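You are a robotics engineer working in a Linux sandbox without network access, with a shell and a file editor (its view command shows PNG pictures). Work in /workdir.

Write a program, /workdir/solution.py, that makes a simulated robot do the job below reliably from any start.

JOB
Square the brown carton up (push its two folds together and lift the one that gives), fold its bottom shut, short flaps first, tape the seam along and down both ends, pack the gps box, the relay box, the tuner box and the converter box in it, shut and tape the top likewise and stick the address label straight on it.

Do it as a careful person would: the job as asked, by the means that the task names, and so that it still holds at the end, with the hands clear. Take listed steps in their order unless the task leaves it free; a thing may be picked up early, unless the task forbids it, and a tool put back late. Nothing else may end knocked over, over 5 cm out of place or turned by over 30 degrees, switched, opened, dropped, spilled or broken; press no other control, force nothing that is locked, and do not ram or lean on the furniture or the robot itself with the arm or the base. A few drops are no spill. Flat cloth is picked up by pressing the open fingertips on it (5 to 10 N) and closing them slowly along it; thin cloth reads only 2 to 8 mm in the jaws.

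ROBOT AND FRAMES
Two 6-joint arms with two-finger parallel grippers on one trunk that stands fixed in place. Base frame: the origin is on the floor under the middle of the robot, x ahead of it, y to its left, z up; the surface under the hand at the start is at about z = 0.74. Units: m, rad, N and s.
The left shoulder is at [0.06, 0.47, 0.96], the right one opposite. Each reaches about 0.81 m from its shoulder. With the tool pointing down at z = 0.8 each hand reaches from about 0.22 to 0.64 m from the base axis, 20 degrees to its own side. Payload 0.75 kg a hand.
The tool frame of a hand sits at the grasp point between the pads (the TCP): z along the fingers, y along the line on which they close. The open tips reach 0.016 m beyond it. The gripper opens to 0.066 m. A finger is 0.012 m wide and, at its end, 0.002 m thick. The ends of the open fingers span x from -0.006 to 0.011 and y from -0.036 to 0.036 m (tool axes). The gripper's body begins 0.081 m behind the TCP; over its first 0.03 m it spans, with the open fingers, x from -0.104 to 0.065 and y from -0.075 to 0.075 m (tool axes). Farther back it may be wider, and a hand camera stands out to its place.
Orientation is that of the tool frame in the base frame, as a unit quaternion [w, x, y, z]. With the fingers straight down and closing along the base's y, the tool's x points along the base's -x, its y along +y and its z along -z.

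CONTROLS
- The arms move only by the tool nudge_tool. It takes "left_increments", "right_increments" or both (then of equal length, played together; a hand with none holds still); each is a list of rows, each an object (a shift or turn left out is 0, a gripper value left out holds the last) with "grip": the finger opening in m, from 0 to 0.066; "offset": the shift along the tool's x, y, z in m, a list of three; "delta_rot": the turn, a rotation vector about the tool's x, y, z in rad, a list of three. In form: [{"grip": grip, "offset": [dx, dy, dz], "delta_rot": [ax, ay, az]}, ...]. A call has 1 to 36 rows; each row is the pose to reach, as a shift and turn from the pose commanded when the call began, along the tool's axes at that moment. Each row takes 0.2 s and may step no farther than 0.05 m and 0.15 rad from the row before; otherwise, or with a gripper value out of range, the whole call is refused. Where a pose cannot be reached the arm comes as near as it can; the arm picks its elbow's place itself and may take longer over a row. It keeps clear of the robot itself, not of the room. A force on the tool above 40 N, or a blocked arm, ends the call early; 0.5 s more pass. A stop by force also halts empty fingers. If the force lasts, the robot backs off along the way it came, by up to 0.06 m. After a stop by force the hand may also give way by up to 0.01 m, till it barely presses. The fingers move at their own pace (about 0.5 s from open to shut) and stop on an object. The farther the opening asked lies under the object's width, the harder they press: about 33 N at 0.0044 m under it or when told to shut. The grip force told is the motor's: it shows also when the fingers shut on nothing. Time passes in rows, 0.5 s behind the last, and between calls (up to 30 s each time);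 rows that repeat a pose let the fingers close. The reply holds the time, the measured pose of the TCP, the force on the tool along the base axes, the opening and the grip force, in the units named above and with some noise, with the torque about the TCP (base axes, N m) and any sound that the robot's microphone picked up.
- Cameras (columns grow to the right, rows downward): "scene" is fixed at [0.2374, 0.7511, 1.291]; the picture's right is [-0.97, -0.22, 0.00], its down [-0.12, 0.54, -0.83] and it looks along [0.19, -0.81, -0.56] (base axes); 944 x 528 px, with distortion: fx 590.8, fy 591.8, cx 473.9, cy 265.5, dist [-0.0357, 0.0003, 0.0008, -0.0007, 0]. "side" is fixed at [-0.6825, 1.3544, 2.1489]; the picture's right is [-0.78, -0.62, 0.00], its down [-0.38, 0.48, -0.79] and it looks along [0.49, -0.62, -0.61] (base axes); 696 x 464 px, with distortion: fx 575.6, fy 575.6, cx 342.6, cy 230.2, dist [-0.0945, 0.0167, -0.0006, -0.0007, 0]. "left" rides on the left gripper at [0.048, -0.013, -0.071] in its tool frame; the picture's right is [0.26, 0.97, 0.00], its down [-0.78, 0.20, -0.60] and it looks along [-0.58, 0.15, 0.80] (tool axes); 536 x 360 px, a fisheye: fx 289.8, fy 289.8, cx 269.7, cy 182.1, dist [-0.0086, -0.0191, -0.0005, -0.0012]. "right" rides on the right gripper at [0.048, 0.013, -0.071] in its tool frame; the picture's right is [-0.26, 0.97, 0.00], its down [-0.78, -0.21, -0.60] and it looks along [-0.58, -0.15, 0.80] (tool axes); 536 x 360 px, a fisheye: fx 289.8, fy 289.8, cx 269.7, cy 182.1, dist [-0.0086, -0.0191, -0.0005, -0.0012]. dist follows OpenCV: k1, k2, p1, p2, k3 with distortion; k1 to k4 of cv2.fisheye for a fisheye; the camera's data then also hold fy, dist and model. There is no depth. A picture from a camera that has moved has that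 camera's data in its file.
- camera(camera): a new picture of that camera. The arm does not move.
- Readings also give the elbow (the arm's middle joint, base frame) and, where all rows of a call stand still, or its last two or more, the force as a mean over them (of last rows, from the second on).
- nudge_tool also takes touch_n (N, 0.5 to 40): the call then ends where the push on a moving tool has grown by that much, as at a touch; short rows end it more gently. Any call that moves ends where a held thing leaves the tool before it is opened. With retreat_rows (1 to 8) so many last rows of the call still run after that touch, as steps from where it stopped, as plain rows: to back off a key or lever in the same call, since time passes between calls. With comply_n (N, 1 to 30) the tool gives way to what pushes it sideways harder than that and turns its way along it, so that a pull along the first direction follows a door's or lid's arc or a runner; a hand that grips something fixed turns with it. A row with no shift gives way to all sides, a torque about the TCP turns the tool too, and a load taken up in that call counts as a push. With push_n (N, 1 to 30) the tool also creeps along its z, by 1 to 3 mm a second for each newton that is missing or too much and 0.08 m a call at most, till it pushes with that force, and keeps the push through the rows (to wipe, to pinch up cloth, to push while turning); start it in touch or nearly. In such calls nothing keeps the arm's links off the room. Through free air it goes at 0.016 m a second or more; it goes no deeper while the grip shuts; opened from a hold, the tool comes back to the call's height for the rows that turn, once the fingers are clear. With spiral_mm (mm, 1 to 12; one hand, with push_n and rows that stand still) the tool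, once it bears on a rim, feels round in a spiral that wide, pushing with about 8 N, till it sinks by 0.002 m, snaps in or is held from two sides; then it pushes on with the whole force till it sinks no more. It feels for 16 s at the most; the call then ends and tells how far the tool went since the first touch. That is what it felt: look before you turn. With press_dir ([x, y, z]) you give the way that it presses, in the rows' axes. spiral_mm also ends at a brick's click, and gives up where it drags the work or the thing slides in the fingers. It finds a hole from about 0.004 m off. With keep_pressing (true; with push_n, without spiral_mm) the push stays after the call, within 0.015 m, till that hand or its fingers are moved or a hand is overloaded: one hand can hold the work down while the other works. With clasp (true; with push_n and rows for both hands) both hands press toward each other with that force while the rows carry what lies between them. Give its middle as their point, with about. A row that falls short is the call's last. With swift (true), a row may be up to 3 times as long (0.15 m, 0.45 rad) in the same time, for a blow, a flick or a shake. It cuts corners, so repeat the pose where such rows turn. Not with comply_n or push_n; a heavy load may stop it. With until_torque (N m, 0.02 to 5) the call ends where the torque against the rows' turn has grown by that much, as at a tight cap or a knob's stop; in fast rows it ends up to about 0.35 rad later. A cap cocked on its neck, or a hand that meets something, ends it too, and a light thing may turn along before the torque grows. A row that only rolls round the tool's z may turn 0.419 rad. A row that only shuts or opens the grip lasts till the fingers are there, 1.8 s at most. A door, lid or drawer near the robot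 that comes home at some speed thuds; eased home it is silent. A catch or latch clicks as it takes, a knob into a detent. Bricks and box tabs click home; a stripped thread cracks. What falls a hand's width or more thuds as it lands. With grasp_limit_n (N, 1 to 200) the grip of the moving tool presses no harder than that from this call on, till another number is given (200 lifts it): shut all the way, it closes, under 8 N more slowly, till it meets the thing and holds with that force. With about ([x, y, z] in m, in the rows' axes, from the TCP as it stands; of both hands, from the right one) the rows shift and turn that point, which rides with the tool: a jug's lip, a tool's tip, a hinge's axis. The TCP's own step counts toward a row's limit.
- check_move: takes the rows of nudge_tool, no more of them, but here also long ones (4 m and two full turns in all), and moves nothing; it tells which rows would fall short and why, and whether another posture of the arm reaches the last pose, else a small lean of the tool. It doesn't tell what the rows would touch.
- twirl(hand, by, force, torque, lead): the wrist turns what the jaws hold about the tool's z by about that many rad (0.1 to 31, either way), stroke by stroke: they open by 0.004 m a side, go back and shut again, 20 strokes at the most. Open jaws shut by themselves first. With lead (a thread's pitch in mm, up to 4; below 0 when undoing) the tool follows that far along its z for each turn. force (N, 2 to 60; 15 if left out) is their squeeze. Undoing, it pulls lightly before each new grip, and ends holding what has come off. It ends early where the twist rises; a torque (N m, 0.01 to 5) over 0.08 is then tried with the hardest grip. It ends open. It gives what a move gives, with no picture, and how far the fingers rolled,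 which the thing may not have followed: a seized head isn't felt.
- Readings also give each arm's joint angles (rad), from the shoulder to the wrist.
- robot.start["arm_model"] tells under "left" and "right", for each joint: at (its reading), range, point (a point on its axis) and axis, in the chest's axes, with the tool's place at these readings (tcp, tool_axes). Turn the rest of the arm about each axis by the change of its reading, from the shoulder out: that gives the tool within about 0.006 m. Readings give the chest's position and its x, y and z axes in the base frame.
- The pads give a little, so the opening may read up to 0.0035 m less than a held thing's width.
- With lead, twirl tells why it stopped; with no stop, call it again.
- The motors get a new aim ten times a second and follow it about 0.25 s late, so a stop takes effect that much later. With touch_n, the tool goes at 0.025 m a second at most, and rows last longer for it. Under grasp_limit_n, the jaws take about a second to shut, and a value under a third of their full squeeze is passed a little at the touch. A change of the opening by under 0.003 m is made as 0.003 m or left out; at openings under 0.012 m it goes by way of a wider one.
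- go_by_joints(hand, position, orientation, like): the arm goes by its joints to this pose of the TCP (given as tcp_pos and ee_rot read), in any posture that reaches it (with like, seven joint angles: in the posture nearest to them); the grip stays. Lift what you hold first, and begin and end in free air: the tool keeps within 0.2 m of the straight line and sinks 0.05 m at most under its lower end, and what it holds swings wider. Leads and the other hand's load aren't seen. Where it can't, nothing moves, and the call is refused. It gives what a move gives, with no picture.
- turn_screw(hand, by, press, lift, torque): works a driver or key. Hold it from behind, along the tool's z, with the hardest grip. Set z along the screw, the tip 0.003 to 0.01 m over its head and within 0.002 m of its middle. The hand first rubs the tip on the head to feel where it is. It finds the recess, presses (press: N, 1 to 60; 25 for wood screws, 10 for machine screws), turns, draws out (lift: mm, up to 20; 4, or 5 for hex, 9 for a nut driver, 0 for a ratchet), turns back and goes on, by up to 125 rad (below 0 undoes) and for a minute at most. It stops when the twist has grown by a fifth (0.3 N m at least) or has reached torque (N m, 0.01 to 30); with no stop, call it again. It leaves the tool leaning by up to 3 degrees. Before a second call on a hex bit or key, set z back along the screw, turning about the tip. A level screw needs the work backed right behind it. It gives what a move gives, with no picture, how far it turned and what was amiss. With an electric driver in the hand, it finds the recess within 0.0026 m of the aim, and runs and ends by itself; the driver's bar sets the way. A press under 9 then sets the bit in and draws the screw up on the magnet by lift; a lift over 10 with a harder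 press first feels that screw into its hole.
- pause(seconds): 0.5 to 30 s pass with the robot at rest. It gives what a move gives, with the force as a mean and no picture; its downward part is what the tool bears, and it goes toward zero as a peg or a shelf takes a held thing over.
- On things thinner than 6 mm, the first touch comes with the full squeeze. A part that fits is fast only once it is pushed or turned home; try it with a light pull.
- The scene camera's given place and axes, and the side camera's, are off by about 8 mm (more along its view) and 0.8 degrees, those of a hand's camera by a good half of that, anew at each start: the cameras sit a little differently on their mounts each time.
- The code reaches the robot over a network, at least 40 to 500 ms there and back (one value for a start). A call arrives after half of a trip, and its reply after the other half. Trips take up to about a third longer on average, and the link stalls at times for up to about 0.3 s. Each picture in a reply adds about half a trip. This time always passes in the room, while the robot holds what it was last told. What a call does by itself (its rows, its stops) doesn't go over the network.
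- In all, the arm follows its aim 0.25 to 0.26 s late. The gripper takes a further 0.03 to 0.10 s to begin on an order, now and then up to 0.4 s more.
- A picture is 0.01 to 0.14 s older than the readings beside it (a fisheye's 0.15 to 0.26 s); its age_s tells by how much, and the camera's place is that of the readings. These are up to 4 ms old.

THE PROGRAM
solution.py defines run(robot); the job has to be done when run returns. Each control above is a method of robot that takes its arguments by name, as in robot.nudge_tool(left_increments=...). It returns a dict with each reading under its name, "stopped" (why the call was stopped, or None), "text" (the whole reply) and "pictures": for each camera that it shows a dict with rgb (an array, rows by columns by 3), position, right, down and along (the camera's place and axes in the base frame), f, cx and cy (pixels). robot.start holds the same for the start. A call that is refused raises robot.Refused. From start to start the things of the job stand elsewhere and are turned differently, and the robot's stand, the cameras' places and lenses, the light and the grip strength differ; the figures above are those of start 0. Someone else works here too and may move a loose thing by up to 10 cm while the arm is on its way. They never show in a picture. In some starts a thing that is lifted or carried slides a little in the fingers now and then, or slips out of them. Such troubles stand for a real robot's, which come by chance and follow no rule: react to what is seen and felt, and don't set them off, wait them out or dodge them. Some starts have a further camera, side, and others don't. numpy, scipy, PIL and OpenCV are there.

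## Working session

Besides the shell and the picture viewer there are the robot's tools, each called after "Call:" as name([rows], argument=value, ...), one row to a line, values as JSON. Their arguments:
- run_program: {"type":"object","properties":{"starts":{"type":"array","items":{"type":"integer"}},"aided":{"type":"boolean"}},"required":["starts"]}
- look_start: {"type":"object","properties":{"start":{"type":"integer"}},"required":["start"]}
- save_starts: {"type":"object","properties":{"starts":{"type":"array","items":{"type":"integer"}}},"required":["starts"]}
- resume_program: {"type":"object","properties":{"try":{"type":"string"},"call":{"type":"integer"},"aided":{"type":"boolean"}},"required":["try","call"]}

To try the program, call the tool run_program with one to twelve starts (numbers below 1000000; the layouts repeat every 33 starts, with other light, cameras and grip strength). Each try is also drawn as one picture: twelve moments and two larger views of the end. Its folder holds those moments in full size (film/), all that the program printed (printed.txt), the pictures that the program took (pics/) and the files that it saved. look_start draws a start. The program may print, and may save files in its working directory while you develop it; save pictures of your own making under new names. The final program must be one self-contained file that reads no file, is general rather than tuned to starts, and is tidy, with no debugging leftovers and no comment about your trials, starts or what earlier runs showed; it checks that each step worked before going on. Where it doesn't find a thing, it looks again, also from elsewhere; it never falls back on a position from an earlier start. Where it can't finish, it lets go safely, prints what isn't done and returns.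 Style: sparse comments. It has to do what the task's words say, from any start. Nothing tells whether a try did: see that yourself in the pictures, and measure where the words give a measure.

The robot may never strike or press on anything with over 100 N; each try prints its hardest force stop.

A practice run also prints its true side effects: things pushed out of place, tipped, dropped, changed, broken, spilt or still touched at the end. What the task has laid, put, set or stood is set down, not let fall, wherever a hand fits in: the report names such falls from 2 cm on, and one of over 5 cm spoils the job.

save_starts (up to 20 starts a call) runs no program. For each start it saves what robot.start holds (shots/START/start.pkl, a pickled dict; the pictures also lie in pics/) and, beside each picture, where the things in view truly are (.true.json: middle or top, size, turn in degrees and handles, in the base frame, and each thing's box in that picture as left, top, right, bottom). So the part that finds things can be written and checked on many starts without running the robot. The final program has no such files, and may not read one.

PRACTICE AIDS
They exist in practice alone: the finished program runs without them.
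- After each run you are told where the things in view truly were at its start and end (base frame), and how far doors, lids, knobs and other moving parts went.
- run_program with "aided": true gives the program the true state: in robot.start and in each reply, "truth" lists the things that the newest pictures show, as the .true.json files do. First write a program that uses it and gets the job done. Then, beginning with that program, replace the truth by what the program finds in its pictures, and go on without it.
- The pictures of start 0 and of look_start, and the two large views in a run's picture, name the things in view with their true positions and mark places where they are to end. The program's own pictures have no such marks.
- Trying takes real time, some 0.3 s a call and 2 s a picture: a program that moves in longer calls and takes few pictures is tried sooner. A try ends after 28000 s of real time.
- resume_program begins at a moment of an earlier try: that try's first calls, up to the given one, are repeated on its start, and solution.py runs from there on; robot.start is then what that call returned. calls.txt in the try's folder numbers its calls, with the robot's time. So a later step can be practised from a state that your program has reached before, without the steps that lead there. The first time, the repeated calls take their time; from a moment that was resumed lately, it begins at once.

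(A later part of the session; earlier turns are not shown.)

View /workdir/v/a.png

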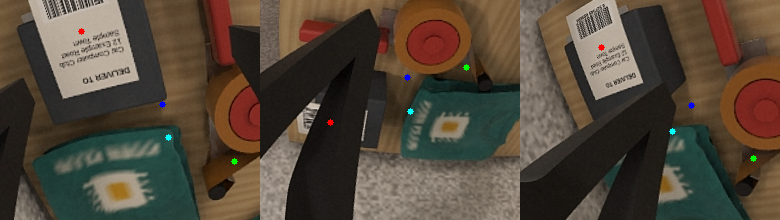

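```bash
cd /workdir; cat core.py
```

```text
from collections import namedtuple
from contextlib import suppress
from functools import partial
from itertools import combinations, product

import cv2
import numpy as np
from numpy.linalg import norm
from scipy.optimize import least_squares
from scipy.spatial.transform import Rotation

HANDS = ("left", "right")
UP = np.array([0.0, 0.0, 1.0])


class Failed(Exception):
    pass


class Stopped(Failed):
    pass


# ---------------------------------------------------------------- geometry

def vec(*a):
    return np.array(a, float)


def unit(v):
    return v / norm(v, axis=-1, keepdims=True)


def wrap(deg, period=360):
    return (deg + period / 2) % period - period / 2


def cos(deg):
    return np.cos(np.radians(deg))


def sin(deg):
    return np.sin(np.radians(deg))


def rot(v):
    return cv2.Rodrigues(np.asarray(v, float))[0]


def rotvec(R):
    return Rotation.from_matrix(R).as_rotvec()


def Rx(deg):
    c, s = cos(deg), sin(deg)
    return np.array([[1, 0, 0], [0, c, -s], [0, s, c]])


def Ry(deg):
    c, s = cos(deg), sin(deg)
    return np.array([[c, 0, s], [0, 1, 0], [-s, 0, c]])


def Rz(deg):
    c, s = cos(deg), sin(deg)
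    return np.array([[c, -s, 0], [s, c, 0], [0, 0, 1]])


def pose(p=(0, 0, 0), R=np.eye(3)):
    T = np.eye(4)
    T[:3, :3], T[:3, 3] = R, p
    return T


def inv(T):
    return pose(-T[:3, :3].T @ T[:3, 3], T[:3, :3].T)


def apply(T, points):
    return np.asarray(points, float) @ T[:3, :3].T + T[:3, 3]


def shifted(T, d):
    return pose(T[:3, 3] + d, T[:3, :3])


def heading(v):
    return np.degrees(np.arctan2(v[1], v[0]))


def blend(A, B, t):
    Ra = A[:3, :3]
    return pose(A[:3, 3] * (1 - t) + B[:3, 3] * t, Ra @ rot(rotvec(Ra.T @ B[:3, :3]) * t))


def gap(A, B):
    return norm(A[:3, 3] - B[:3, 3]), norm(rotvec(A[:3, :3].T @ B[:3, :3]))


def pointing(azimuth, pitch, roll=0):
    """Tool attitude; at roll 0 the jaws close level and the camera is underneath."""
    return Rz(azimuth) @ Ry(pitch + 90) @ Rz(roll)


def tips_at(p, R, side=0.0):
    """Tool pose that puts the finger ends, or a point `side` along the jaws from them, at p."""
    return pose(p - R @ vec(0, side, TIP), R)


# -------------------------------------------------------------- kinematics

SIDE = {"left": -1, "right": 1}
SHOULDER = {"left": vec(0.06, 0.47, 0.96), "right": vec(0.06, -0.47, 0.96)}
UPPER, FORE, HAND, REACH = np.hypot(0.3, 0.05955), 0.3, 0.1997, 0.6
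CRANK = np.arctan2(0.05955, 0.3)
LOW = vec(-3.05, -1.81, 0.04, -3.05, -1.83, -3.05)
HIGH = vec(3.05, 1.22, 3.10, 3.05, 2.19, 3.05)
TIP, OPEN = 0.016, 0.066
# How the soft joints come to rest beside their aim: a fixed part, and a part for each N m of the arm's weight.
SAG = np.array([[0, 3.2, 3.3, 0, -1, 0], [0, 1.38, 0.91, 10, 8, 0]]) / 1000
DRAG = np.array([[2, 2.7, 3.7, 1.8, 2.4, 2], [0, 0.93, 0.71, 1.4, 2.2, 6]]) / 1000
STIFF = vec(70, 240, 225, 80, 190, 10)
NO_PUSH = np.zeros(3)


def forward(hand, q):
    s, d = SIDE[hand], np.degrees(q)
    waist = Rz(s * d[0])
    elbow = SHOULDER[hand] + UPPER * waist @ vec(np.sin(q[1] + CRANK), 0, np.cos(q[1] + CRANK))
    fore = waist @ Ry(d[1] + d[2] - 90)
    R = fore @ Rx(s * d[3]) @ Ry(d[4]) @ Rx(s * d[5]) @ Ry(90)
    return pose(elbow + FORE * fore[:, 0] + HAND * R[:, 2], R)


def inverse(hand, T, flip=1):
    s, R = SIDE[hand], T[:3, :3]
    w = T[:3, 3] - HAND * R[:, 2] - SHOULDER[hand]
    d = norm(w)
    if not 0.08 < d < UPPER + FORE - 0.002:
        return None
    yaw = np.arctan2(w[1], w[0])
    q1 = np.arccos(w[2] / d) - np.arccos((UPPER ** 2 + d * d - FORE ** 2) / (2 * UPPER * d)) - CRANK
    q2 = np.pi + CRANK - np.arccos((UPPER ** 2 + FORE ** 2 - d * d) / (2 * UPPER * FORE))
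    M = (Rz(np.degrees(yaw)) @ Ry(np.degrees(q1 + q2) - 90)).T @ R @ Ry(-90)
    return vec(s * yaw, q1, q2, s * np.arctan2(flip * M[1, 0], -flip * M[2, 0]),
               flip * np.arccos(np.clip(M[0, 0], -1, 1)), s * np.arctan2(flip * M[0, 1], flip * M[0, 2]))


def jacobian(hand, q, point):
    """How a point that rides with the tool moves with each joint."""
    def tips(q):
        return apply(forward(hand, q), point)
    return np.column_stack([(tips(q + d) - tips(q - d)) / 2e-4 for d in 1e-4 * np.eye(6)])


def own_weight(hand, q):
    upper, fore = 6.3 * np.sin(q[1] + CRANK), 2.9 * np.sin(q[1] + q[2])
    return vec(0, upper + fore, fore, 0, 0, 0) - 9.3 * jacobian(hand, q, (0, 0, -0.11))[2]


class Arm:
    """One arm. Poses are true ones: the readings corrected by `offsets` and `shift`."""

    def __init__(self, hand):
        self.hand = hand
        self.offsets, self.shift = np.zeros(6), np.zeros(3)
        self.trim, self.slip, self.push = np.zeros(6), np.zeros(6), NO_PUSH
        self.working, self.burden, self.grip = vec(0, 0, TIP), None, OPEN
        self.mount = self.read = self.aim = self.sent = self.width = self.force = None

    def true_pose(self, q):
        return shifted(forward(self.hand, q + self.offsets), self.shift)

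    def postures(self, T, flip=0):
        found = [inverse(self.hand, shifted(T, -self.shift), f) for f in ((flip,) if flip else (1, -1))]
        found = [q - self.offsets for q in found if q is not None]
        return [q for q in found if np.all(q > LOW + 0.02) and np.all(q < HIGH - 0.02)]

    def leaned(self, T):
        """Where the wrist would be too far out, the tool leans a little about its working point."""
        point = apply(T, self.working)
        out, lever = point - self.shift - SHOULDER[self.hand], T[:3, :3] @ (self.working + vec(0, 0, HAND))
        most = (out @ out + lever @ lever - REACH ** 2) / (2 * norm(out) * norm(lever))
        excess = np.arccos(np.clip(unit(out) @ unit(lever), -1, 1)) - np.arccos(np.clip(most, -1, 1))
        return pose(point, rot(unit(np.cross(lever, out)) * min(excess, 0.3))) @ shifted(T, -point) if excess > 0 else T

    def need(self, T, near=(0, 0, 0, 0, 0, 0), flip=0):
        found = self.postures(self.leaned(T), flip)
        if not found:
            raise Failed("the %s hand cannot reach %s" % (self.hand, T[:3, 3].round(3)))
        return min(found, key=lambda q: norm(q - near))

    def follow(self, T, last):
        """The next joints on a path. Where the wrist is nearly straight, the attitude yields a little."""
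        q = self.need(T, last)
        if np.abs(q - last).max() < 0.2:
            return q

        def miss(x):
            D = inv(T) @ self.true_pose(x)
            return np.r_[D[:3, 3] + (D[:3, :3] - np.eye(3)) @ self.working, 0.03 * rotvec(D[:3, :3]), 0.002 * (x - last)]
        fit = least_squares(miss, np.clip(last, LOW + 0.02, HIGH - 0.02), bounds=(LOW, HIGH), max_nfev=8)
        if norm(fit.fun[:6]) > 0.005:
            raise Failed("the %s wrist would pass its limit" % self.hand)
        return fit.x

    @property
    def at(self):
        return self.true_pose(self.read)

    @property
    def goal(self):
        return self.true_pose(self.aim)

    @property
    def lag(self):
        return self.goal[:3, 3] - self.at[:3, 3]

    def command(self, q, push=NO_PUSH):
        """The pose to send so that the arm stands at q and bears on the work with `push`."""
        self.slip = np.clip(self.slip + (q - self.aim) / 0.004, -1, 1)
        self.aim, self.push = q, push
        torque = jacobian(self.hand, q, self.working).T @ push if push.any() else 0
        if self.burden:
            weight, centre = self.burden
            torque = torque + jacobian(self.hand, q, centre)[2] * weight
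        weight = own_weight(self.hand, q)
        drag = (DRAG[0] + DRAG[1] * np.abs(weight - torque)) * self.slip
        return forward(self.hand, q - SAG[0] - SAG[1] * weight + drag + self.trim + torque / STIFF)

    def increments(self, steps):
        rows, base = [], inv(self.sent)
        for self.sent, grip in steps:
            step = base @ self.sent
            rows.append({"offset": step[:3, 3].tolist(), "delta_rot": rotvec(step[:3, :3]).tolist()})
            if grip is not None and grip != self.grip:
                rows[-1]["grip"] = self.grip = float(np.clip(grip, 0, OPEN))
        return rows


Way = namedtuple("Way", "pose grip push", defaults=(None, NO_PUSH))


class Bot:
    def __init__(self, robot):
        self.robot = robot
        self.arm = {h: Arm(h) for h in HANDS}
        self.left, self.right = self.arm["left"], self.arm["right"]
        self.take(robot.start)
        for h in HANDS:
            self.sync(h)

    def take(self, reply):
        self.reply = reply
        for h, arm in self.arm.items():
            arm.read = np.delete(reply[h + "_joint angles"], 2)
            arm.width = reply[h + "_gripper_width"]
            arm.force = np.array(reply[h + "_ft_force"])

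    def sync(self, hand):
        """Rows count from the commanded pose, so give the arm a known one where it stands."""
        self.jump(hand, self.arm[hand].read)

    def jump(self, hand, q):
        arm = self.arm[hand]
        arm.aim, arm.slip, arm.trim = arm.read, np.zeros(6), np.zeros(6)
        arm.sent = arm.command(q)
        x, y, z, w = Rotation.from_matrix(arm.sent[:3, :3]).as_quat().tolist()
        self.take(self.robot.go_by_joints(hand=hand, position=arm.sent[:3, 3].tolist(), orientation=[w, x, y, z],
                                          like=np.insert(q, 2, 0).tolist()))

    def play(self, rows, **options):
        """rows: for each hand, equally many (joints, grip, push)."""
        arms = [self.arm[h] for h in rows]
        steps, last = [], [arm.sent for arm in arms]
        for row in zip(*rows.values()):
            poses = [arm.command(q, push) for arm, (q, _, push) in zip(arms, row)]
            parts = 1 + int((np.array(list(map(gap, last, poses))) / (0.049, 0.148)).max())
            steps += [[(blend(A, B, (k + 1) / parts), grip) for A, B, (_, grip, _) in zip(last, poses, row)] for k in range(parts)]
            last = poses
        for first in range(0, len(steps), 36):
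            call = {arm.hand + "_increments": arm.increments(part) for arm, part in zip(arms, zip(*steps[first:first + 36]))}
            self.take(self.robot.nudge_tool(**call, **options))
            why = self.reply["stopped"] or next((k for k in self.reply if "out of reach" in k), None)
            if why:
                for h in rows:
                    self.sync(h)
                raise Stopped(why)
        for h in rows:
            arm = self.arm[h]
            if abs(arm.aim[3] - arm.read[3]) > 1:
                arm.aim = arm.need(arm.goal, arm.read)

    def swing(self, flips={}, **paths):
        """Through free air, joint by joint; flips may tell for a hand which way its wrist is to bend."""
        for speed in (0.17, 0.1, 0.06):
            try:
                return self.move(speed, True, flips, **paths)
            except Stopped:
                if speed < 0.1:
                    raise

    def move(self, speed=0.17, by_joints=False, flips={}, hold=1, squeeze=None, **paths):
        """Each hand gets a pose, a Way or a list of them; the hands pass their waypoints together."""
        paths = {h: [w if isinstance(w, Way) else Way(w) for w in (p if isinstance(p, list) else [p])]
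                 for h, p in paths.items()}
        rows = {h: [(self.arm[h].aim, self.arm[h].grip, self.arm[h].push)] for h in paths}
        for k in range(max(map(len, paths.values()))):
            ends = {h: p[min(k, len(p) - 1)] for h, p in paths.items()}
            far, turn = np.max([gap(self.arm[h].true_pose(rows[h][-1][0]), w.pose) for h, w in ends.items()], axis=0)
            steps = 12 if by_joints else 1 + int(max(far / 0.02, turn / 0.06))
            legs = {h: self.leg(self.arm[h], rows[h][-1][0], w.pose, steps, by_joints, flips.get(h, 0))
                    for h, w in ends.items()}
            clock = np.cumsum([0, *np.max([self.pace(self.arm[h], legs[h], speed) for h in paths], axis=0)])
            n = max(1, int(clock[-1] + 0.95)) + max(int(norm(w.push - rows[h][-1][2]) / 3) for h, w in ends.items())
            for h, w in ends.items():
                _, grip, push = rows[h][-1]
                wider = 0 if w.grip is None else w.grip - grip
                for t in np.arange(1, n + 1) / n:
                    q = vec(*(np.interp(t * clock[-1], clock, joint) for joint in legs[h].T))
                    rows[h].append((q, grip + wider * t, push + (w.push - push) * t))
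        self.play({h: r[1:] + r[-1:] * hold for h, r in rows.items()}, **({"grasp_limit_n": squeeze} if squeeze else {}))

    @staticmethod
    def leg(arm, q, T, steps, by_joints, flip):
        if by_joints:
            qs = np.linspace(q, arm.need(T, q / 3, flip), steps + 1)
            tips = np.array([forward(arm.hand, q)[:3, 3] for q in qs]) - SHOULDER[arm.hand]
            dip = np.linspace(tips[0, 2], tips[-1, 2], steps + 1) - tips[:, 2]
            qs[:, 1] -= np.maximum(dip, 0) / norm(tips[:, :2], axis=1)
            return qs
        qs, start = [q], arm.true_pose(q)
        for k in range(steps):
            qs.append(arm.follow(blend(start, T, (k + 1) / steps), qs[-1]))
        return np.array(qs)

    @staticmethod
    def pace(arm, qs, speed):
        """Rows for each step of a leg. Far out the arm droops, and must go slowly so as not to count as blocked."""
        Ts = np.array([forward(arm.hand, q) for q in qs])
        far, turn = np.transpose([gap(a, b) for a, b in zip(Ts, Ts[1:])])
        rise = np.diff(Ts[:, 2, 3]) / (far + 1e-9)
        droop = vec(*(own_weight(arm.hand, q)[1] for q in qs[1:])) ** 2 * (0.00023 if arm.burden else 0.00016)
        speed = np.clip((0.053 - droop * (0.6 + 0.4 * rise)) / 0.25, 0.02, speed)
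        return np.max([far / (0.2 * speed), turn / 0.11, np.abs(np.diff(qs, axis=0)).max(1) / 0.2], axis=0) + 1e-6

    def settle(self, *hands, tol=0.001):
        """In free air, trim away what is left between aim and reading."""
        for _ in range(2):
            arms = [self.arm[h] for h in hands if norm(self.arm[h].lag) > tol]
            for arm in arms:
                arm.trim = np.clip(arm.trim + 0.8 * (arm.aim - arm.read), -0.03, 0.03)
            if arms:
                self.play({arm.hand: [(arm.aim, None, NO_PUSH)] * 2 for arm in arms})

    def bear(self, hand, push, reach=0.02):
        """Press on what the hand touches, following it by up to `reach` where it gives way."""
        arm, way, gone = self.arm[hand], unit(push), 0.0
        for _ in range(4):
            step = min(-arm.lag @ way, reach - gone)
            if abs(step) < 0.001 and np.allclose(arm.push, push):
                break
            gone += step
            self.move(speed=0.05, **{hand: Way(shifted(arm.goal, way * step), push=push)})
```

```bash
cd /workdir; sed -n 1,340p job.py
```

```text
# ----------------------------------------------------------------- looking

def vantage(hand, spot, back=0.17, turn=0):
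    """The tool's pose that puts a spot in the middle of what its camera sees past the fingers."""
    way = (spot - SHOULDER[hand])[:2]
    back, azimuth = np.clip(back, norm(way) - 0.5, norm(way) - 0.22), heading(way) + turn * SIDE[hand]
    return tips_at(spot + Rz(azimuth) @ vec(-back, 0, 0.21), pointing(azimuth, 24 + heading((back + 0.07, 0.28))))


def rise(b, spot, *hands, back=0.17, turn=0):
    b.swing(flips=dict.fromkeys(hands, 1), **{h: Way(vantage(h, spot, back, turn), OPEN) for h in hands})


def seek(b, hopes, *hands, back=0.17, turn=35):
    """Looks from above, and then from elsewhere, until one of the hopes is seen."""
    spot = middle(*next(iter(hopes.items())))
    for farther, higher, aside in ((0, 0, 0), (0.04, 0.04, 15), (0.08, 0.02, -12)):
        rise(b, spot + UP * higher, *hands, back=back + farther, turn=aside)
        name, F = find(look(b, *hands), hopes, 0.13 + farther, turn + 500 * farther)
        if name:
            return name, F
    raise Failed("the %s is not to be seen" % next(iter(hopes)))


def approach(b, name, near, hands, stance, turn=35, refine=True):
    """Takes a stance over a thing and looks again from there, as it may have been moved meanwhile."""
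    for _ in range(4):
        near = seek(b, {name: near}, *hands, turn=turn)[1]
        stance(near)
        seen = find(look(b, *hands), {name: near}, 0.012, 5)[1]
        if seen is not None:
            return seen if refine else near
        b.move(**{h: shifted(b.arm[h].goal, UP * 0.06) for h in hands})
    raise Failed("the %s does not stay where it was seen" % name)


def inspect(b, hopes, hands=HANDS, back=0.17):
    """Finds the carton, and tells in which of the states it is."""
    state, b.carton = seek(b, hopes, *hands, back=back)
    show(b, 'seen ' + state)  #D
    return state


def let_go(b):
    """Frees what the fingers pinch, and draws both hands back and up."""
    b.move(hold=3, squeeze=200, **{h: Way(arm.at, min(arm.width + 0.02, OPEN)) for h, arm in b.arm.items()})
    for h, arm in b.arm.items():
        with suppress(Failed):
            if arm.at[2, 3] < 1.02:
                b.move(speed=0.06, **{h: shifted(arm.goal @ pose((0, 0, -0.04)), UP * 0.03)})
                b.move(speed=0.1, **{h: shifted(arm.goal, UP * (1.02 - arm.goal[2, 3]))})


def advance(b, before, after, step, tries=3):
    """Repeats a step until the carton is seen in the state that it leads to."""
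    for attempt in range(tries):
        try:
            expected = step(attempt)
        except Failed as trouble:
            print("trying again:", trouble)
            let_go(b)
            expected = b.carton
        if inspect(b, {after: expected, before: b.carton}) == after:
            return
    raise Failed("no %s came of the %s" % (after, before))


def clearance(discs, F, low, high):
    local = apply(inv(F), discs * vec(1, 1, 0))[:, :2]
    return (norm(local - np.clip(local, low, high), axis=1) - discs[:, 2]).min()


def together(ways):
    return {h: [way[h] for way in ways] for h in HANDS}


# ---------------------------------------------------------------- squaring

CORNER = vec(0.0105, 0, TIP)


def corner_at(F, p, R, side=0.0, grip=0, push=NO_PUSH):
    """Puts the camera-side corner of the finger ends at p; all in the frame F."""
    return Way(F @ pose(vec(*p) - R @ (CORNER + vec(0, side, 0)), R), grip, F[:3, :3] @ push)


def room_for_flat(discs):
    """Where the flat carton lies well in reach with room for a finger at each fold."""
    def merit(place):
        x, y, yaw = place
        F = pose((x, y, TABLE), Rz(yaw))
        room = min(clearance(discs, F, (-0.126, -0.26), (0.126, 0.11)), clearance(discs, F, (-0.02, -0.3), (0.02, 0.13)))
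        return min(room, 0.012) - 0.15 * abs(x - 0.445) - 0.05 * abs(y - 0.03) - 0.0004 * abs(yaw)
    x, y, yaw = max(product(np.arange(0.425, 0.49, 0.01), np.arange(-0.06, 0.1, 0.005), range(-12, 20, 4)), key=merit)
    return pose((x, y, TABLE), Rz(yaw))


def hover(b, ways):
    """Brings the hands over the flat carton, and follows it if it is then not seen there."""
    for _ in range(4):
        b.swing(flips=dict.fromkeys(HANDS, 1), **{h: way._replace(grip=OPEN) for h, way in ways(b.carton).items()})
        seen = find(look(b, *HANDS), {"flat carton": b.carton}, 0.012, 4)[1]
        if seen is not None:
            b.carton = seen
            return seen
        inspect(b, {"flat carton": b.carton})
    raise Failed("the flat carton does not stay where it was seen")


def drag(b, goal):
    def fingers(F, z, press=0):
        return {h: Way(F @ tips_at(vec(0, y, z), pointing(90 * SIDE[h], 81, 180)), 0, -UP * press)
                for h, y in (("left", 0.08), ("right", -0.2))}
    for _ in range(3):
        far, turn = gap(b.carton, goal)
        if far < 0.012 and turn < 0.06:
            return
        C = hover(b, lambda F: fingers(F, 0.13))
        beyond = shifted(goal, 0.008 * unit(goal[:3, 3] - C[:3, 3]))
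        b.move(**fingers(C, 0.03))
        b.move(speed=0.05, **together([fingers(C, 0.01), fingers(C, 0.008, 7)]))
        b.move(speed=0.07, **together([fingers(beyond, 0.008, 7), fingers(goal, 0.008, 7), fingers(goal, 0.012)]))
        show(b, 'dragged')  #D
        b.move(**fingers(goal, 0.06))
        inspect(b, {"flat carton": goal})


def square(b, attempt):
    """The left hand stops one fold while the right pushes the other and leads it up and over."""
    drag(b, room_for_flat(b.discs))
    left, right, foot = b.left, b.right, 0.012

    def stop(F, y, z, pitch=78.5, push=NO_PUSH):
        return corner_at(F, (0, y, z), pointing(-90, pitch, 180), push=push)

    # The hand leans so that, with one finger on the table, the other meets the fold just under its upper layer.
    def lead(F, y, z, pitch=78, push=NO_PUSH):
        return corner_at(F, (0.005, y, z), Ry((-9.5, -11, -8)[attempt % 3]) @ pointing(90, pitch, 170), foot, 0.02, push)

    def corner(arm):
        return apply(inv(C) @ arm.at, CORNER + vec(0, foot * (arm is right), 0))

    def arc(a, force, slid=0.0, pitch=78, slant=1.0, up=0.0):
        return lead(C, y + 0.15 * (1 - cos(a)) - slid, z + 0.15 * sin(a) - 0.005 + 0.003 * min(a / 45, 1) + up, pitch,
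                    vec(0, cos(a * slant), -sin(a * slant)) * force)

    def back(a, force, slid, pitch, up=0.0):
        return stop(C, 0.116 - slid - up * cos(a), 0.007 + up * sin(a), pitch, vec(0, -force, 0))

    def roof(a, force=0, up=0.0):
        return corner_at(C, (0, -0.15 * cos(a) - slid, low + 0.012 + 0.15 * sin(a) + up), pointing(-70, 60, 180), push=-UP * force)

    def span():
        return norm(corner(right) - corner(left))

    C = hover(b, lambda F: dict(left=stop(F, 0.116, 0.13), right=lead(F, -0.268, 0.13)))
    b.move(left=stop(C, 0.116, 0.02), right=lead(C, -0.268, 0.025))
    b.move(speed=0.04, left=stop(C, 0.116, 0, push=-UP * 6), right=lead(C, -0.268, 0.006, push=-UP * 4))
    for h, force in zip(HANDS, (6, 4)):
        b.bear(h, -UP * force, 0.008)
    low, z = corner(left)[2], corner(right)[2]
    b.move(speed=0.03, right=[lead(C, -0.268, z + 0.002), lead(C, -0.25, z + 0.002, push=vec(0, 3, 0))]); show(b, 'close up low %.1f touch %.1f up %.1f' % (low * 1000, z * 1000, (corner(right)[2] - z) * 1000))
    b.move(speed=0.03, right=lead(C, corner(right)[1], z, push=vec(0, 4, -4)))
    (_, y, z), flat = corner(right), span(); show(b, 'down %.1f y %.0f span %.0f' % (z * 1000, y * 1000, flat * 1000))
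    b.move(speed=0.025, right=[lead(C, y, z, push=vec(0, 8, -1)), arc(12, 8, slant=0)]); show(b, 'lift %.1f' % ((flat - span()) * 1000))
    for a in (12, 28) if flat - span() < 0.018 else ():
        if a == 12:
            flat = span()
        b.move(speed=0.04, hold=2, right=arc(a, 20, slant=0.5), left=stop(C, 0.116, low, push=vec(0, -8.4, -5)))
        show(b, 'push %.1f' % ((flat - span()) * 1000))  #D
    if not 0.006 < flat - span() < 0.018 and not DRY:
        b.move(speed=0.05, right=lead(C, y - 0.004, z + 0.008), left=stop(C, 0.118, 0.006))
        b.move(right=lead(C, y - 0.004, 0.12), left=stop(C, 0.118, 0.12))
        return C @ pose((0.1255, 0, 0))
    slid = np.clip(C[1, 3] + 0.045, 0, 0.12)
    b.move(speed=0.06, right=[arc(30, 7), arc(40, 7, slid / 3), arc(50, 7, slid / 1.5), arc(60, 8, slid, 77), arc(72, 12, slid, 75), arc(84, 17, slid, 75)],
           left=[back(30, 6, 0, 75), back(40, 7, slid / 3, 73), back(50, 7, slid / 1.5, 73), back(60, 7, slid, 70), back(72, 6, slid, 64, 0.005),
                 back(84, 4, slid, 57, 0.02)]); show(b, 'arc84')

    # The creases spring back, so the left hand presses the walls on well past upright.
    b.move(speed=0.1, left=stop(C, 0.15 - slid, 0.05, 57), right=arc(96, 17, slid, 75)); show(b, 'arc96')
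    b.move(left=[stop(C, 0.175 - slid, 0.19, 57), roof(96, up=0.025)])
    b.move(speed=0.06, left=[roof(96), roof(96, 15)]); show(b, 'roof')
    b.move(speed=0.06, left=[roof(104, 15), roof(112, 15)], right=[arc(104, 14, slid, 75), arc(112, 8, slid, 75)]); show(b, 'arc108')
    b.move(right=[arc(110, 0, slid, 75), arc(100, 0, slid + 0.06, 75, up=0.08)])
    b.move(speed=0.08, hold=15, left=[roof(124, 10), roof(135, 6)]); show(b, 'arc135')
    b.move(speed=0.08, left=[roof(135), roof(120, up=0.005), roof(100, up=0.03)])
    b.move(left=roof(110, up=0.08))
    return C @ pose((0.1255, -slid, 0))


# ----------------------------------------------------------------- turning

def pinch(K, pitch, grip=None, back=0.0, press=0):
    """Both hands at the short flaps."""
    R = pointing(0, pitch)
    return {h: Way(K @ pose(vec(0, -SIDE[h] * 0.11, 0) - back * R[:, 2], R), grip, -UP * press) for h in HANDS}


def nip(b, ways):
    b.move(hold=5, squeeze=20, **ways); show(b, 'pinched %.1f %.1f' % (b.left.width * 1000, b.right.width * 1000))
    if not all(0.001 < arm.width < 0.008 for arm in b.arm.values()) and not DRY:
        raise Failed("the fingers missed a flap")


def stand_up(b, goal, length):
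    """Takes the lying carton by its near short flaps and turns it up over its far edge."""
    start, end = b.carton, goal @ pose((-0.078, 0, 0))

    def flaps(F, tilt):
        return F @ pose(Ry(tilt) @ vec(-length, 0, 0.078))

    def carried(t):
        F = shifted(blend(start, end, np.clip(1.25 * t - 0.25, 0, 1)), UP * 0.025 * min(1, 4 * t))
        return pinch(flaps(F, (105 - low) * t), low + (105 - low) * t)

    # The flatter the hands begin, the farther they can turn it; near the robot its platform is in their way.
    lying = flaps(start, 0)
    low = np.interp(lying[0, 3] - 0.11 * abs(lying[1, 0]), (0.28, 0.32), (46, 31))
    b.swing(**pinch(shifted(lying, UP * 0.1), 48, 0.05, 0.07))
    b.move(**pinch(lying, 48, back=0.05))
    b.settle(*HANDS)
    b.move(speed=0.08, **together([pinch(lying, 48, back=0.01), pinch(lying, low)]))
    nip(b, pinch(lying, low, 0))
    b.move(speed=0.1, **together([carried(t) for t in np.arange(1, 9) / 8])); show(b, 'carried')
    b.move(speed=0.04, **pinch(flaps(end, 105 - low), 105, press=4)); show(b, 'foot')
    b.move(speed=0.06, squeeze=8, **together([pinch(flaps(end, tilt), pitch, press=4) for tilt, pitch in
                                               zip(np.linspace(105 - low, 90, 4), (105, 104, 100, 94))])); show(b, 'rolled')
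    b.move(**pinch(flaps(end, 90), 92))
    b.move(hold=3, squeeze=200, **pinch(flaps(end, 90), 88, 0.04))
    b.move(**pinch(flaps(end, 90), 70, back=0.06))
    return goal


def swivel(b, yaw):
    """Turns the standing carton on the spot, between open fingers at its short walls."""
    start = b.carton
    goal = pose(start[:3, 3], Rz(yaw))

    def cage(F, half, z=0.14, squeeze=0):
        return {h: corner_at(F, (0, -s * half, z), pointing(90 * s, 45), grip=OPEN, push=vec(0, s * squeeze, 0))
                for h, s in SIDE.items()}
    b.swing(**cage(start, 0.14, 0.22))
    b.move(**cage(start, 0.13))
    b.move(speed=0.06, **together([cage(blend(start, goal, t), 0.11, squeeze=3) for t in (0, 0, 0.33, 0.67, 1)] + [cage(goal, 0.14)]))
    b.move(**cage(goal, 0.15, 0.22))
    return goal


def lay_down(b):
    """Clasps the standing carton between the finger ends, about which it swings on to its side."""
    if heading(b.carton[:3, 0]) > 25:
        inspect(b, {"taped bottom": swivel(b, 12)})
    start, end = b.carton @ pose((0.078, 0, 0)), pose((0.325, -0.04, TABLE), Rz(5))

    def clasp(F, tilt, lift=0.0, half=0.112, squeeze=0.0, press=0.0):
        K, ways = F @ pose(Ry(tilt) @ vec(-0.125, 0, 0.1315) + UP * lift), {}
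        for h, s in SIDE.items():
            R = Ry(min(tilt, 60) - 15) @ pointing(90 * s, 8)
            ways[h] = Way(K @ pose(vec(0, -s * half, 0) - R @ vec(-0.0055, 0, TIP), R), 0, s * squeeze * K[:3, 1] - UP * press)
        return ways

    b.swing(flips={"left": -1, "right": 1}, **clasp(start, 0, 0.12, 0.15))
    b.move(**clasp(start, 0, 0, 0.135))
    b.settle(*HANDS)
    b.move(speed=0.05, **together([clasp(start, 0), clasp(start, 0, squeeze=8)])); show(b, 'clasped')
    b.move(speed=0.1, **together([clasp(blend(start, end, t), 62 * t, 0.02, squeeze=8) for t in np.linspace(0, 1, 6)])); show(b, 'turned')
    b.move(speed=0.06, **together([clasp(end, a, squeeze=6, press=1.5) for a in (62, 72, 81, 90)]))
    b.move(speed=0.05, **together([clasp(end, 90), clasp(end, 90, half=0.14)]))
    b.move(**clasp(end, 90, 0.13, 0.16))
    return end @ pose((0.18, 0, 0))


def carry(b, goal, rim):
    def flaps(F, up=0.0, grip=None, back=0.0):
        K = F @ pose((0.012, 0, rim + 0.0575 + up))
        return {h: pinch(K, 74 - 12 * s, grip, back)[h] for h, s in SIDE.items()}
    start = b.carton
    b.swing(**flaps(start, 0.01, 0.04, 0.05))
    b.settle(*HANDS)
    b.move(speed=0.08, **together([flaps(start, back=0.04), flaps(start)]))
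    nip(b, flaps(start, grip=0))
    b.move(speed=0.08, **together([flaps(blend(start, goal, t), 0.015) for t in np.linspace(0, 1, 4)]))
    b.move(speed=0.05, **flaps(goal))
    b.move(hold=3, squeeze=200, **flaps(goal, grip=0.04))
    b.move(**flaps(goal, back=0.045))
    return goal


# ----------------------------------------------------------------- folding

SPAN = 0.052
HOLD = pose((0, 0.065, 0), Rz(-30))


def fold_shorts(b, rim):
    """Both at once, so that the carton stays put, and so far in that they spring back to level."""
    B = shifted(b.carton, UP * rim)

    def shorts(a, r, force=0.0, up=0.0):
        y, z = 0.11 - r * sin(a) + 0.002 * cos(a), -0.0035 + r * cos(a) + 0.002 * sin(a) + up
        pitch, skew = np.interp(a, (100, 150), (42, 70)), np.interp(a, (42, 90), (25, 0))
        return {h: corner_at(B, (0, -s * y, z), pointing(azimuth, pitch), push=vec(0, s * cos(a), -sin(a)) * force)
                for (h, s), azimuth in zip(SIDE.items(), (-90, 90 - skew))}

    # Until the flaps brace it, the carton buckles sideways under a slow push; so it begins briskly and high up.
    b.swing(**shorts(-35, 0.09, up=0.07))
    b.move(**shorts(-36, 0.072))
    b.settle(*HANDS)
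    b.move(**together([shorts(a, np.interp(a, (16, 60, 90, 150), (0.06, 0.05, 0.05, 0.025)), np.interp(a, (-10, 16, 90, 155), (0, 2.9, 4, 9)))
                       for a in (-10, 16, 42, *range(60, 141, 15), 155)])); show(b, 'shorts in')
    b.take(b.robot.pause(seconds=12))
    b.move(**together([shorts(120, 0.03), shorts(80, 0.047), shorts(20, 0.11), shorts(0, 0.14)]))
    return b.carton


def astride(B, z, force=0):
    """The left hand's open fingers, one on each long flap, with its camera looking along the seam."""
    return corner_at(B, (0, 0.06, z), pointing(-102, 40), 0, SPAN, -UP * force)


def fold_longs(b, rim):
    """Each hand hooks one long flap down; the left then holds both."""
    B = shifted(b.carton, UP * rim)

    def longs(a, force=0.0, up=0.0, out=0.0):
        slope, lap = min(18, 90 - a), np.interp(a, (0, 70), (0.02, 0.035))
        x = 0.075 - 0.075 * sin(a) + 0.002 * cos(a) + lap * cos(slope)
        z = 0.075 * cos(a) + 0.002 * sin(a) - lap * sin(slope) + up
        return {h: corner_at(B @ pose(R=Rz(turn)), (x, -0.06 - out, z), pointing(60, 24), 0.002,
                             push=vec(-sin(slope), 0, -cos(slope)) * force) for h, turn in (("left", 180), ("right", 0))}

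    b.swing(flips={"left": -1}, **longs(0, up=0.05, out=0.015))
    b.move(**longs(0, up=0.015))
    b.settle(*HANDS)
    for part in (((0, 2), (10, 5), (22, 7)), ((35, 7), (50, 6)), ((65, 6), (80, 9), (90, 12))):
        b.move(speed=0.08, **together([longs(a, force) for a, force in part]))
    show(b, '90')  #D
```

```bash
cd /workdir; sed -n 340,682p job.py
```

```text
    show(b, '90')  #D
    near = (-SPAN / 2 - 0.002, 0, 0.003)
    b.move(speed=0.08, left=[corner_at(B @ HOLD, near, pointing(-90, *turn), push=-UP * 11) for turn in ((35, 0), (38, 12))])
    b.move(speed=0.02, left=corner_at(B @ HOLD, near, pointing(-90, 38, 12), near[0], SPAN, -UP * 11))
    b.move(speed=0.05, left=[astride(B, 0.003, 12), astride(B, 0.003, 24)])
    b.move(right=[longs(90, up=0.02)["right"], longs(90, up=0.08, out=0.04)["right"]]); show(b, 'held %.1f' % (b.left.lag[2] * 1000))
    return b.carton


# ------------------------------------------------------------------ taping

def gun_turn(azimuth, dip, up=90):
    return Rz(azimuth) @ Ry(dip) @ Rx(up)


def rolled(home, t, lean=0):
    """The gun is too heavy to be lifted lying, so it is drawn near and rolled up on its nose first."""
    R = gun_turn(heading(home[:3, 0]) - 25 * t * t, 55 * t ** 0.8, lean + (90 - lean) * t)
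    flat, place = abs(R[2, 2]), home[:2, 3]
    place = place + (np.clip(place, (0, -0.42), (0.63, 0)) - place) * min(t / 0.3, 1)
    return pose((*place, TABLE + 0.029 * flat + 0.0125 * np.sqrt(1 - flat ** 2)), R)


ROLLING = (0.05, 0.15, 0.3, 0.45, 0.6, 0.75, 0.9, 1)


def hanging(home):
    return pose(rolled(home, 1)[:3, 3] + vec(-0.08, 0, 0.11), gun_turn(-50, 90))


def over_gun(home, up, lean=14):
    return home @ GRASP @ pose(R=Rx(lean)) @ pose((0, 0, -up))


def least_lean(b):
    """The forearm cannot roll right round, so the tool has to lean out of the arm's plane."""
    return 1 + next((a for a in range(3, 20) if any(q[3] < 0 for q in b.right.postures(rolled(b.gun, 0, a) @ b.held, -1))), 20)


def fetch_gun(b):
    right = b.right

    def stance(F):
        b.swing(flips={"right": -1}, right=over_gun(F, 0.18))
        b.move(right=Way(over_gun(F, 0.1), 0.055))
        b.settle("right")
    b.gun, b.held = approach(b, "tape gun", b.gun, ["right"], stance), GRASP
    lean = least_lean(b)
    b.move(speed=0.08, right=over_gun(b.gun, 0, lean))
    b.move(hold=5, squeeze=200, right=Way(right.goal, 0)); show(b, 'gripped %.1f %.1f lean %d' % (right.width * 1000, b.reply['right_gripper_force'], lean))
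    b.move(speed=0.1, right=[rolled(b.gun, t, lean) @ GRASP for t in ROLLING])
    right.trim, right.burden, right.working = np.zeros(6), (3.5, apply(inv(GRASP), (-0.115, 0.05, 0))), inv(GRASP)[:3, 3]

    # Taken aslant, the handle sits on two corners until a twist seats it between the pads.
    nose, width = rolled(b.gun, 1) @ pose(R=Rz(15)) @ GRASP, right.width; gs(b, 'nose', 0)
    for force in (5, 7.5, 10, 12.5):
        b.move(speed=0.06, right=Way(nose, push=-UP * force)); gs(b, 'seat', 0)
        if right.width > min(width, 0.0222) + 0.0008:
            break
    b.move(right=[nose, hanging(b.gun) @ GRASP]); gs(b, 'hang', 0); show(b, 'gun up')


def return_gun(b):
    right, lean = b.right, least_lean(b)
    b.move(right=[hanging(b.gun) @ b.held, shifted(rolled(b.gun, 1), UP * 0.03) @ b.held])
    b.move(speed=0.06, right=shifted(rolled(b.gun, 1), UP * 0.002) @ b.held)
    right.burden, right.working = None, vec(0, 0, TIP)
    b.move(speed=0.1, right=[rolled(b.gun, t, lean) @ b.held for t in (*ROLLING[-2::-1], 0)]); show(b, 'lying', ['right'])
    b.move(speed=0.05, hold=3, right=Way(shifted(right.goal, -UP * 0.002), 0.055))
    b.move(right=[over_gun(b.gun, 0.06), over_gun(b.gun, 0.18)])
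    rise(b, middle("tape gun", b.gun), "right")


def heard(b, sound):
    return str(b.reply.get("heard", "")).count(sound)


def sight(b, shut, way):
    """Sees, with the right hand come this way, how the seam runs and how the gun lies to it."""
    b.move(speed=0.1, right=way)
    view, = look(b, "left")
    seen = find([view], {shut: b.carton}, 0.012, 4)[1]
    if seen is not None:
        D = inv(b.carton) @ seen
        b.carton = b.carton @ pose((D[0, 3], 0, 0), D[:3, :3])
    view.base = b.right.at
    b.held = find_held(view, b.held)


LEFT_DIP = 27


def tape(b, rim, shut):
    """Up the right end, along the seam and down the left end, where the blade cuts it."""
    right = b.right

    def lid():
        return shifted(b.carton, UP * rim)

    def roller(y, z, dip, along=0.0, up=0.0):
        return Way(lid() @ pose((0, y, z), gun_turn(-90, dip)) @ b.held, push=lid()[:3, :3] @ vec(0, along, up))

    def aside(x, y, z, force=0):
        return corner_at(lid(), (x, y, z), pointing(-135, 35), push=-UP * force)

    def place():
        return apply(inv(lid()) @ right.at @ inv(b.held), (0, 0, 0))

    def say(t): gs(b, t + ' (%d,%d)' % tuple(place()[1:] * 1000), rim)  #D
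    steep = np.interp(rim, (TOP, BOTTOM), (149, 160))
    b.move(right=roller(-0.14, 0.06, 90))
    sight(b, shut, roller(-0.14, 0.05, steep)); say('hover')
    b.move(right=[roller(-0.14, 0.04, steep), roller(-0.14, -0.039, steep)])
    b.settle("right"); say('at')
    for force in (3, 4.5, 6):
        b.move(speed=0.03, right=roller(-0.1245, -0.039, steep, force)); say('stick %.1f' % force)
        if heard(b, "rip"):
            break
    force = max(force, 4.5)
    b.move(speed=0.03, right=roller(-0.1245, -0.025, steep, force, 1)); say('up')
    b.move(speed=0.03, right=roller(-0.1245, -0.008, steep, force, 1)); say('up')
    b.move(speed=0.03, right=roller(-0.12, 0.012 - place()[2], 130, 3, 1)); say('edge')
    sight(b, shut, [roller(-0.11, 0.028, 110), roller(-0.098, 0.026, 90)]); say('over')
    b.move(speed=0.04, right=roller(-0.096, 0.0145, 85, 0.5, -6)); say('land')
    b.move(speed=0.05, right=roller(-0.05, 0.0145, 82, 0, -7)); say('quarter')
    sight(b, shut, [roller(-0.005, 0.0145, 80, 0, -7), roller(-0.005, 0.0145, 80, 0, -10)]); say('along')

    # The roller holds the flaps while the left hand makes way and steadies the carton from the side.
    b.move(speed=0.05, left=[astride(lid(), 0.004), astride(lid(), 0.025)])
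    b.move(left=[shifted(astride(lid(), 0.03).pose, lid()[:3, 1] * 0.02), aside(0.056, 0.07, 0.025)])
    b.move(speed=0.06, left=aside(0.056, 0.06, 0.003, 18))
    b.move(speed=0.05, right=[roller(0, 0.0145, 78, 0, -7), roller(0.098, 0.0145, 72, 0, -6)]); say('end')
    b.move(speed=0.04, right=[roller(0.112, 0.0145, 68, 0, -3), roller(0.13, 0.025, 50), roller(0.14, 0.015, 25), roller(0.136, -0.003, 16)]); say('round')
    b.move(speed=0.1, right=[roller(0.1245, -0.003, 16, -4.5), roller(0.1245, -0.038, LEFT_DIP, -5.5, -1)]); say('down')
    b.move(speed=0.04, right=[roller(0.13, -0.038, LEFT_DIP), roller(0.14, -0.03, 50)])
    b.move(speed=0.1, right=[roller(0.16, -0.02, 55), roller(0.16, 0.07, 55)]); say('cut')
    b.move(right=[roller(0.05, 0.08, 70), roller(-0.14, 0.07, 90)], left=[aside(0.056, 0.06, 0.003), aside(0.07, 0.11, 0.08)])


def tape_holds(b, rim):
    """Looks along the seam and at both ends."""
    b.swing(flips=dict.fromkeys(HANDS, 1), **{h: vantage(h, apply(b.carton, (0, -SIDE[h] * 0.05, rim - 0.03)), 0.17, turn)
                                             for h, turn in zip(HANDS, (0, 50))})
    return tape_cover(look(b, *HANDS), b.carton, rim).min() > COVER


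COVER = -1


def close(b, rim, gaping, end):
    tucked, ajar, shut, taped = ("%s %s" % (state, end) for state in ("tucked", "ajar", "shut", "taped"))
    inspect(b, {gaping: carry(b, BENCH, rim)})
    advance(b, gaping, tucked, lambda attempt: fold_shorts(b, rim))
    state = tucked
    for _ in range(3):
        if state == taped:
            B = shifted(b.carton, UP * rim)
            b.swing(flips={"left": 1}, left=astride(B, 0.06))
            b.move(speed=0.06, left=[astride(B, 0.003), astride(B, 0.003, 24)])
        else:
            fold_longs(b, rim)
        inspect(b, {shut: b.carton}, ["right"])
        fetch_gun(b)
        tape(b, rim, shut)
        return_gun(b)
        state = inspect(b, {taped: b.carton, ajar: b.carton})
        if state == taped and tape_holds(b, rim):
            return
    raise Failed("the tape does not hold")


# ----------------------------------------------------------------- packing

# How far ahead of its middle a box is held; its place along the carton, its tilt going in, and what it comes to lie on.
PLACES = {"gps box": (0.016, -0.004, 0, 0.004), "relay box": (0.025, 0.056, 16, 0.008), "tuner box": (0.035, -0.058, -16, 0.008),
          "converter box": (0.016, -0.004, 0, 0.036)}


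def pack(b, name):
    left, (_, width, height), (ahead, place, tilt, floor) = b.left, BOXES[name].size, PLACES[name]
    R = pointing(0, 64)
    hold = tips_at(vec(ahead, 0, height - 0.008), R)

    def grasp(F):
        return F @ pose(R=Rz(180 * (F[:3, 0] @ (F[:3, 3] - SHOULDER["left"]) < 0))) @ hold

    def stance(F):
        b.swing(left=grasp(F) @ pose((0, 0, -0.11)))
        b.settle("left")
    S = grasp(approach(b, name, b.boxes[name], ["left"], stance, 90))
    b.move(speed=0.1, left=[shifted(S, UP * 0.03), S])
    b.move(hold=5, left=Way(S, width - 0.006)); show(b, name + ' w %.1f' % (left.width * 1000), ['left'])
    b.move(left=[shifted(S, UP * 0.03), shifted(S, UP * 0.2)])

    def inside(z, back=0.0):
        return b.carton @ pose((0.045 - ahead - back, place, z), Rx(tilt)) @ pose((0, 0, -height / 2)) @ hold

    low = floor + height / 2 + (0.014 if tilt else 0.002)
    b.swing(left=inside(0.215, 0.02))
    b.settle("left")
    look(b, "left")  #D
    b.move(speed=0.1, left=[inside(0.13), inside(low + 0.025)])
    b.move(speed=0.05, left=inside(low)); show(b, 'low w %.1f' % (left.width * 1000), ['left'])
    if norm(left.lag) > 0.004:
        b.move(left=left.at)
    b.move(hold=3, left=Way(left.goal, width + 0.008))
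    b.move(speed=0.12, left=[inside(0.13), inside(0.22, 0.02)])
    inspect(b, {"open carton": b.carton})
    box_show(name)  #D


def room_for_packing(discs):
    places = [pose((0.375, y, TABLE), Rz(-5)) for y in np.arange(0.03, -0.06, -0.005)]
    return next((F for F in places if clearance(discs, F, (-0.08, -0.11), (0.08, 0.11)) > 0.02), places[-1])


# --------------------------------------------------------------- labelling

ASIDE = 0.03


def by_corner(L, pitch, up=0.0):
    """The right hand, from the side, at the label's free end."""
    R = Rx(pitch) @ pointing(-85, 0, -90)
    return L @ pose(vec(-0.047, 0.018, up) - R @ vec(0.0025, 0, TIP), R)


def take_label(b):
    def stance(L):
        b.swing(right=Way(shifted(by_corner(L, 30, 0.1), L[:3, 1] * 0.05), 0.03))
        b.move(right=shifted(by_corner(L, 30), L[:3, 1] * 0.04))
        b.settle("right")
    L = approach(b, "label", b.label, ["right"], stance, refine=False)
    b.move(speed=0.05, right=by_corner(L, 30))
    b.move(hold=5, squeeze=200, right=Way(by_corner(L, 30), 0))
    b.move(speed=0.06, right=[by_corner(L, 30, 0.04), by_corner(L, 30, 0.12)]); label_show('taken')
    look(b, "right")  #D


def thumb(B, hand, x, y, z, grip=0, force=0):
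    s = SIDE[hand]
    return corner_at(B, (x, -s * y, z), pointing(90 * s, 36), 0, grip, -UP * force)


def stick_label(b):
    rise(b, middle("taped top", b.carton), "left", back=0.2)
    if not find(look(b, "left"), {"taped top": b.carton}, 0.006, 2)[0]:
        inspect(b, {"taped top": b.carton}, ["left"], 0.2)
    B = shifted(b.carton, UP * TOP)
    L = B @ pose((ASIDE, 0, 0.0035), Rz(90))
    b.swing(right=by_corner(L, 24, 0.11))
    b.settle("right"); label_show('above', B)
    look(b, *HANDS)  #D
    b.swing(left=thumb(B, "left", 0.04, 0.1, 0.1))
    b.move(speed=0.06, right=by_corner(L, 24, 0.035))
    b.move(speed=0.03, right=by_corner(L, 24, 0.004)); label_show('down', B)
    b.move(left=thumb(B, "left", 0.04, 0.02, 0.03))
    b.move(speed=0.05, left=thumb(B, "left", 0.04, 0.02, 0.004, force=8))
    b.move(hold=3, right=Way(shifted(b.right.goal, UP * 0.003), 0.008))
    b.move(speed=0.04, right=shifted(b.right.goal, -B[:3, 0] * 0.05)); label_show('out', B)
    b.move(right=shifted(b.right.goal, -B[:3, 0] * 0.03 - B[:3, 1] * 0.06 + UP * 0.08),
           left=[thumb(B, "left", 0.04, 0.02, 0.004), thumb(B, "left", 0.04, 0.03, 0.03)])


def smooth_label(b):
    """Both hands stroke outward at once, so that the carton stays put."""
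    B = shifted(b.carton, UP * TOP)

    def thumbs(*place):
        return {h: thumb(B, h, ASIDE, *place) for h in HANDS}
    b.swing(**thumbs(0.05, 0.08))
    for grip in (0.05, 0.016):
        b.move(**thumbs(0.017, 0.02, grip))
        b.move(speed=0.04, **together([thumbs(0.017, 0.004, grip, 6), thumbs(0.05, 0.004, grip, 6),
                                       thumbs(0.05, 0.004, grip), thumbs(0.05, 0.02, grip)])); label_show('wiped', B); show(b, 'wiped')
    b.move(**thumbs(0.06, 0.08))


# ----------------------------------------------------------------- the job

BENCH = pose((0.385, -0.065, TABLE), Rz(45))


def prepare(b):
    """Calibrates the arms and finds everything in the same pictures."""
    views = survey(b)
    print('inliers', calibrate([b.left, b.right], views))
    found = {}
    for name, place, reach, turn in (("flat carton", (0.43, 0), 0.18, 45), ("tape gun", (0.66, -0.4), 0.2, 50),
                                     ("label", (0.4, -0.5), 0.17, 45), ("tray", (0.47, 0.33), 0.18, 90),
                                     *((name, (0.47, 0.33), 0.22, 90) for name in BOXES)):
        hope = {name: pose((*place, LOOKS[name].z))}
        found[name] = find(views, hope, reach, turn)[1]
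        if found[name] is None:
            found[name] = seek(b, hope, "left" if place[1] > 0 else "right", turn=turn)[1]

    # The calibration leaves the height least certain, and the things on the table tell it.
    drop = UP * np.mean([F[2, 3] - LOOKS[name].z for name, F in found.items() if name != "tray"])
    print('drop', drop[2] * 1000)  #D
    for arm in b.arm.values():
        arm.shift = arm.shift - drop
    found = {name: shifted(F, -drop) for name, F in found.items()}
    b.carton, b.gun, b.label = found["flat carton"], found["tape gun"], found["label"]
    b.boxes = {name: found[name] for name in BOXES}
    edge = [(0.09 * x, 0.125 * y, 0) for x, y in product(np.linspace(-1, 1, 9), repeat=2)]
    gun = apply(b.gun, [(-0.102, 0.06, 0), (-0.19, 0.033, 0), (-0.24, 0.033, 0), (-0.28, 0.033, 0), (-0.02, 0.02, 0)])
    b.discs = np.vstack([apply(found["tray"], edge) * vec(1, 1, 0) + UP * 0.013,
                         np.column_stack([gun[:, :2], (0.052, 0.02, 0.02, 0.02, 0.03)])])
    show(b, 'prepared')  #D


def make_square(b):
    advance(b, "flat carton", "tube", lambda attempt: square(b, attempt), 6)


def make_bottom(b):
    advance(b, "tube", "upturned carton", lambda attempt: stand_up(b, pose((0.39, -0.04, TABLE), Rz(18)), 0.239))
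    close(b, BOTTOM, "upturned carton", "bottom")


def turn_over(b):
    advance(b, "taped bottom", "lying carton", lambda attempt: lay_down(b))
    advance(b, "lying carton", "open carton", lambda attempt: stand_up(b, room_for_packing(b.discs), 0.168))


def fill(b):
    for name in BOXES:
        rise(b, middle("open carton", b.carton), "right", back=0.32)
        pack(b, name)


def make_top(b):
    close(b, TOP, "open carton", "top")


def address(b):
    take_label(b)
    stick_label(b)
    smooth_label(b)
    inspect(b, {"taped top": b.carton})


STEPS = (prepare, make_square, make_bottom, turn_over, fill, make_top, address)
```

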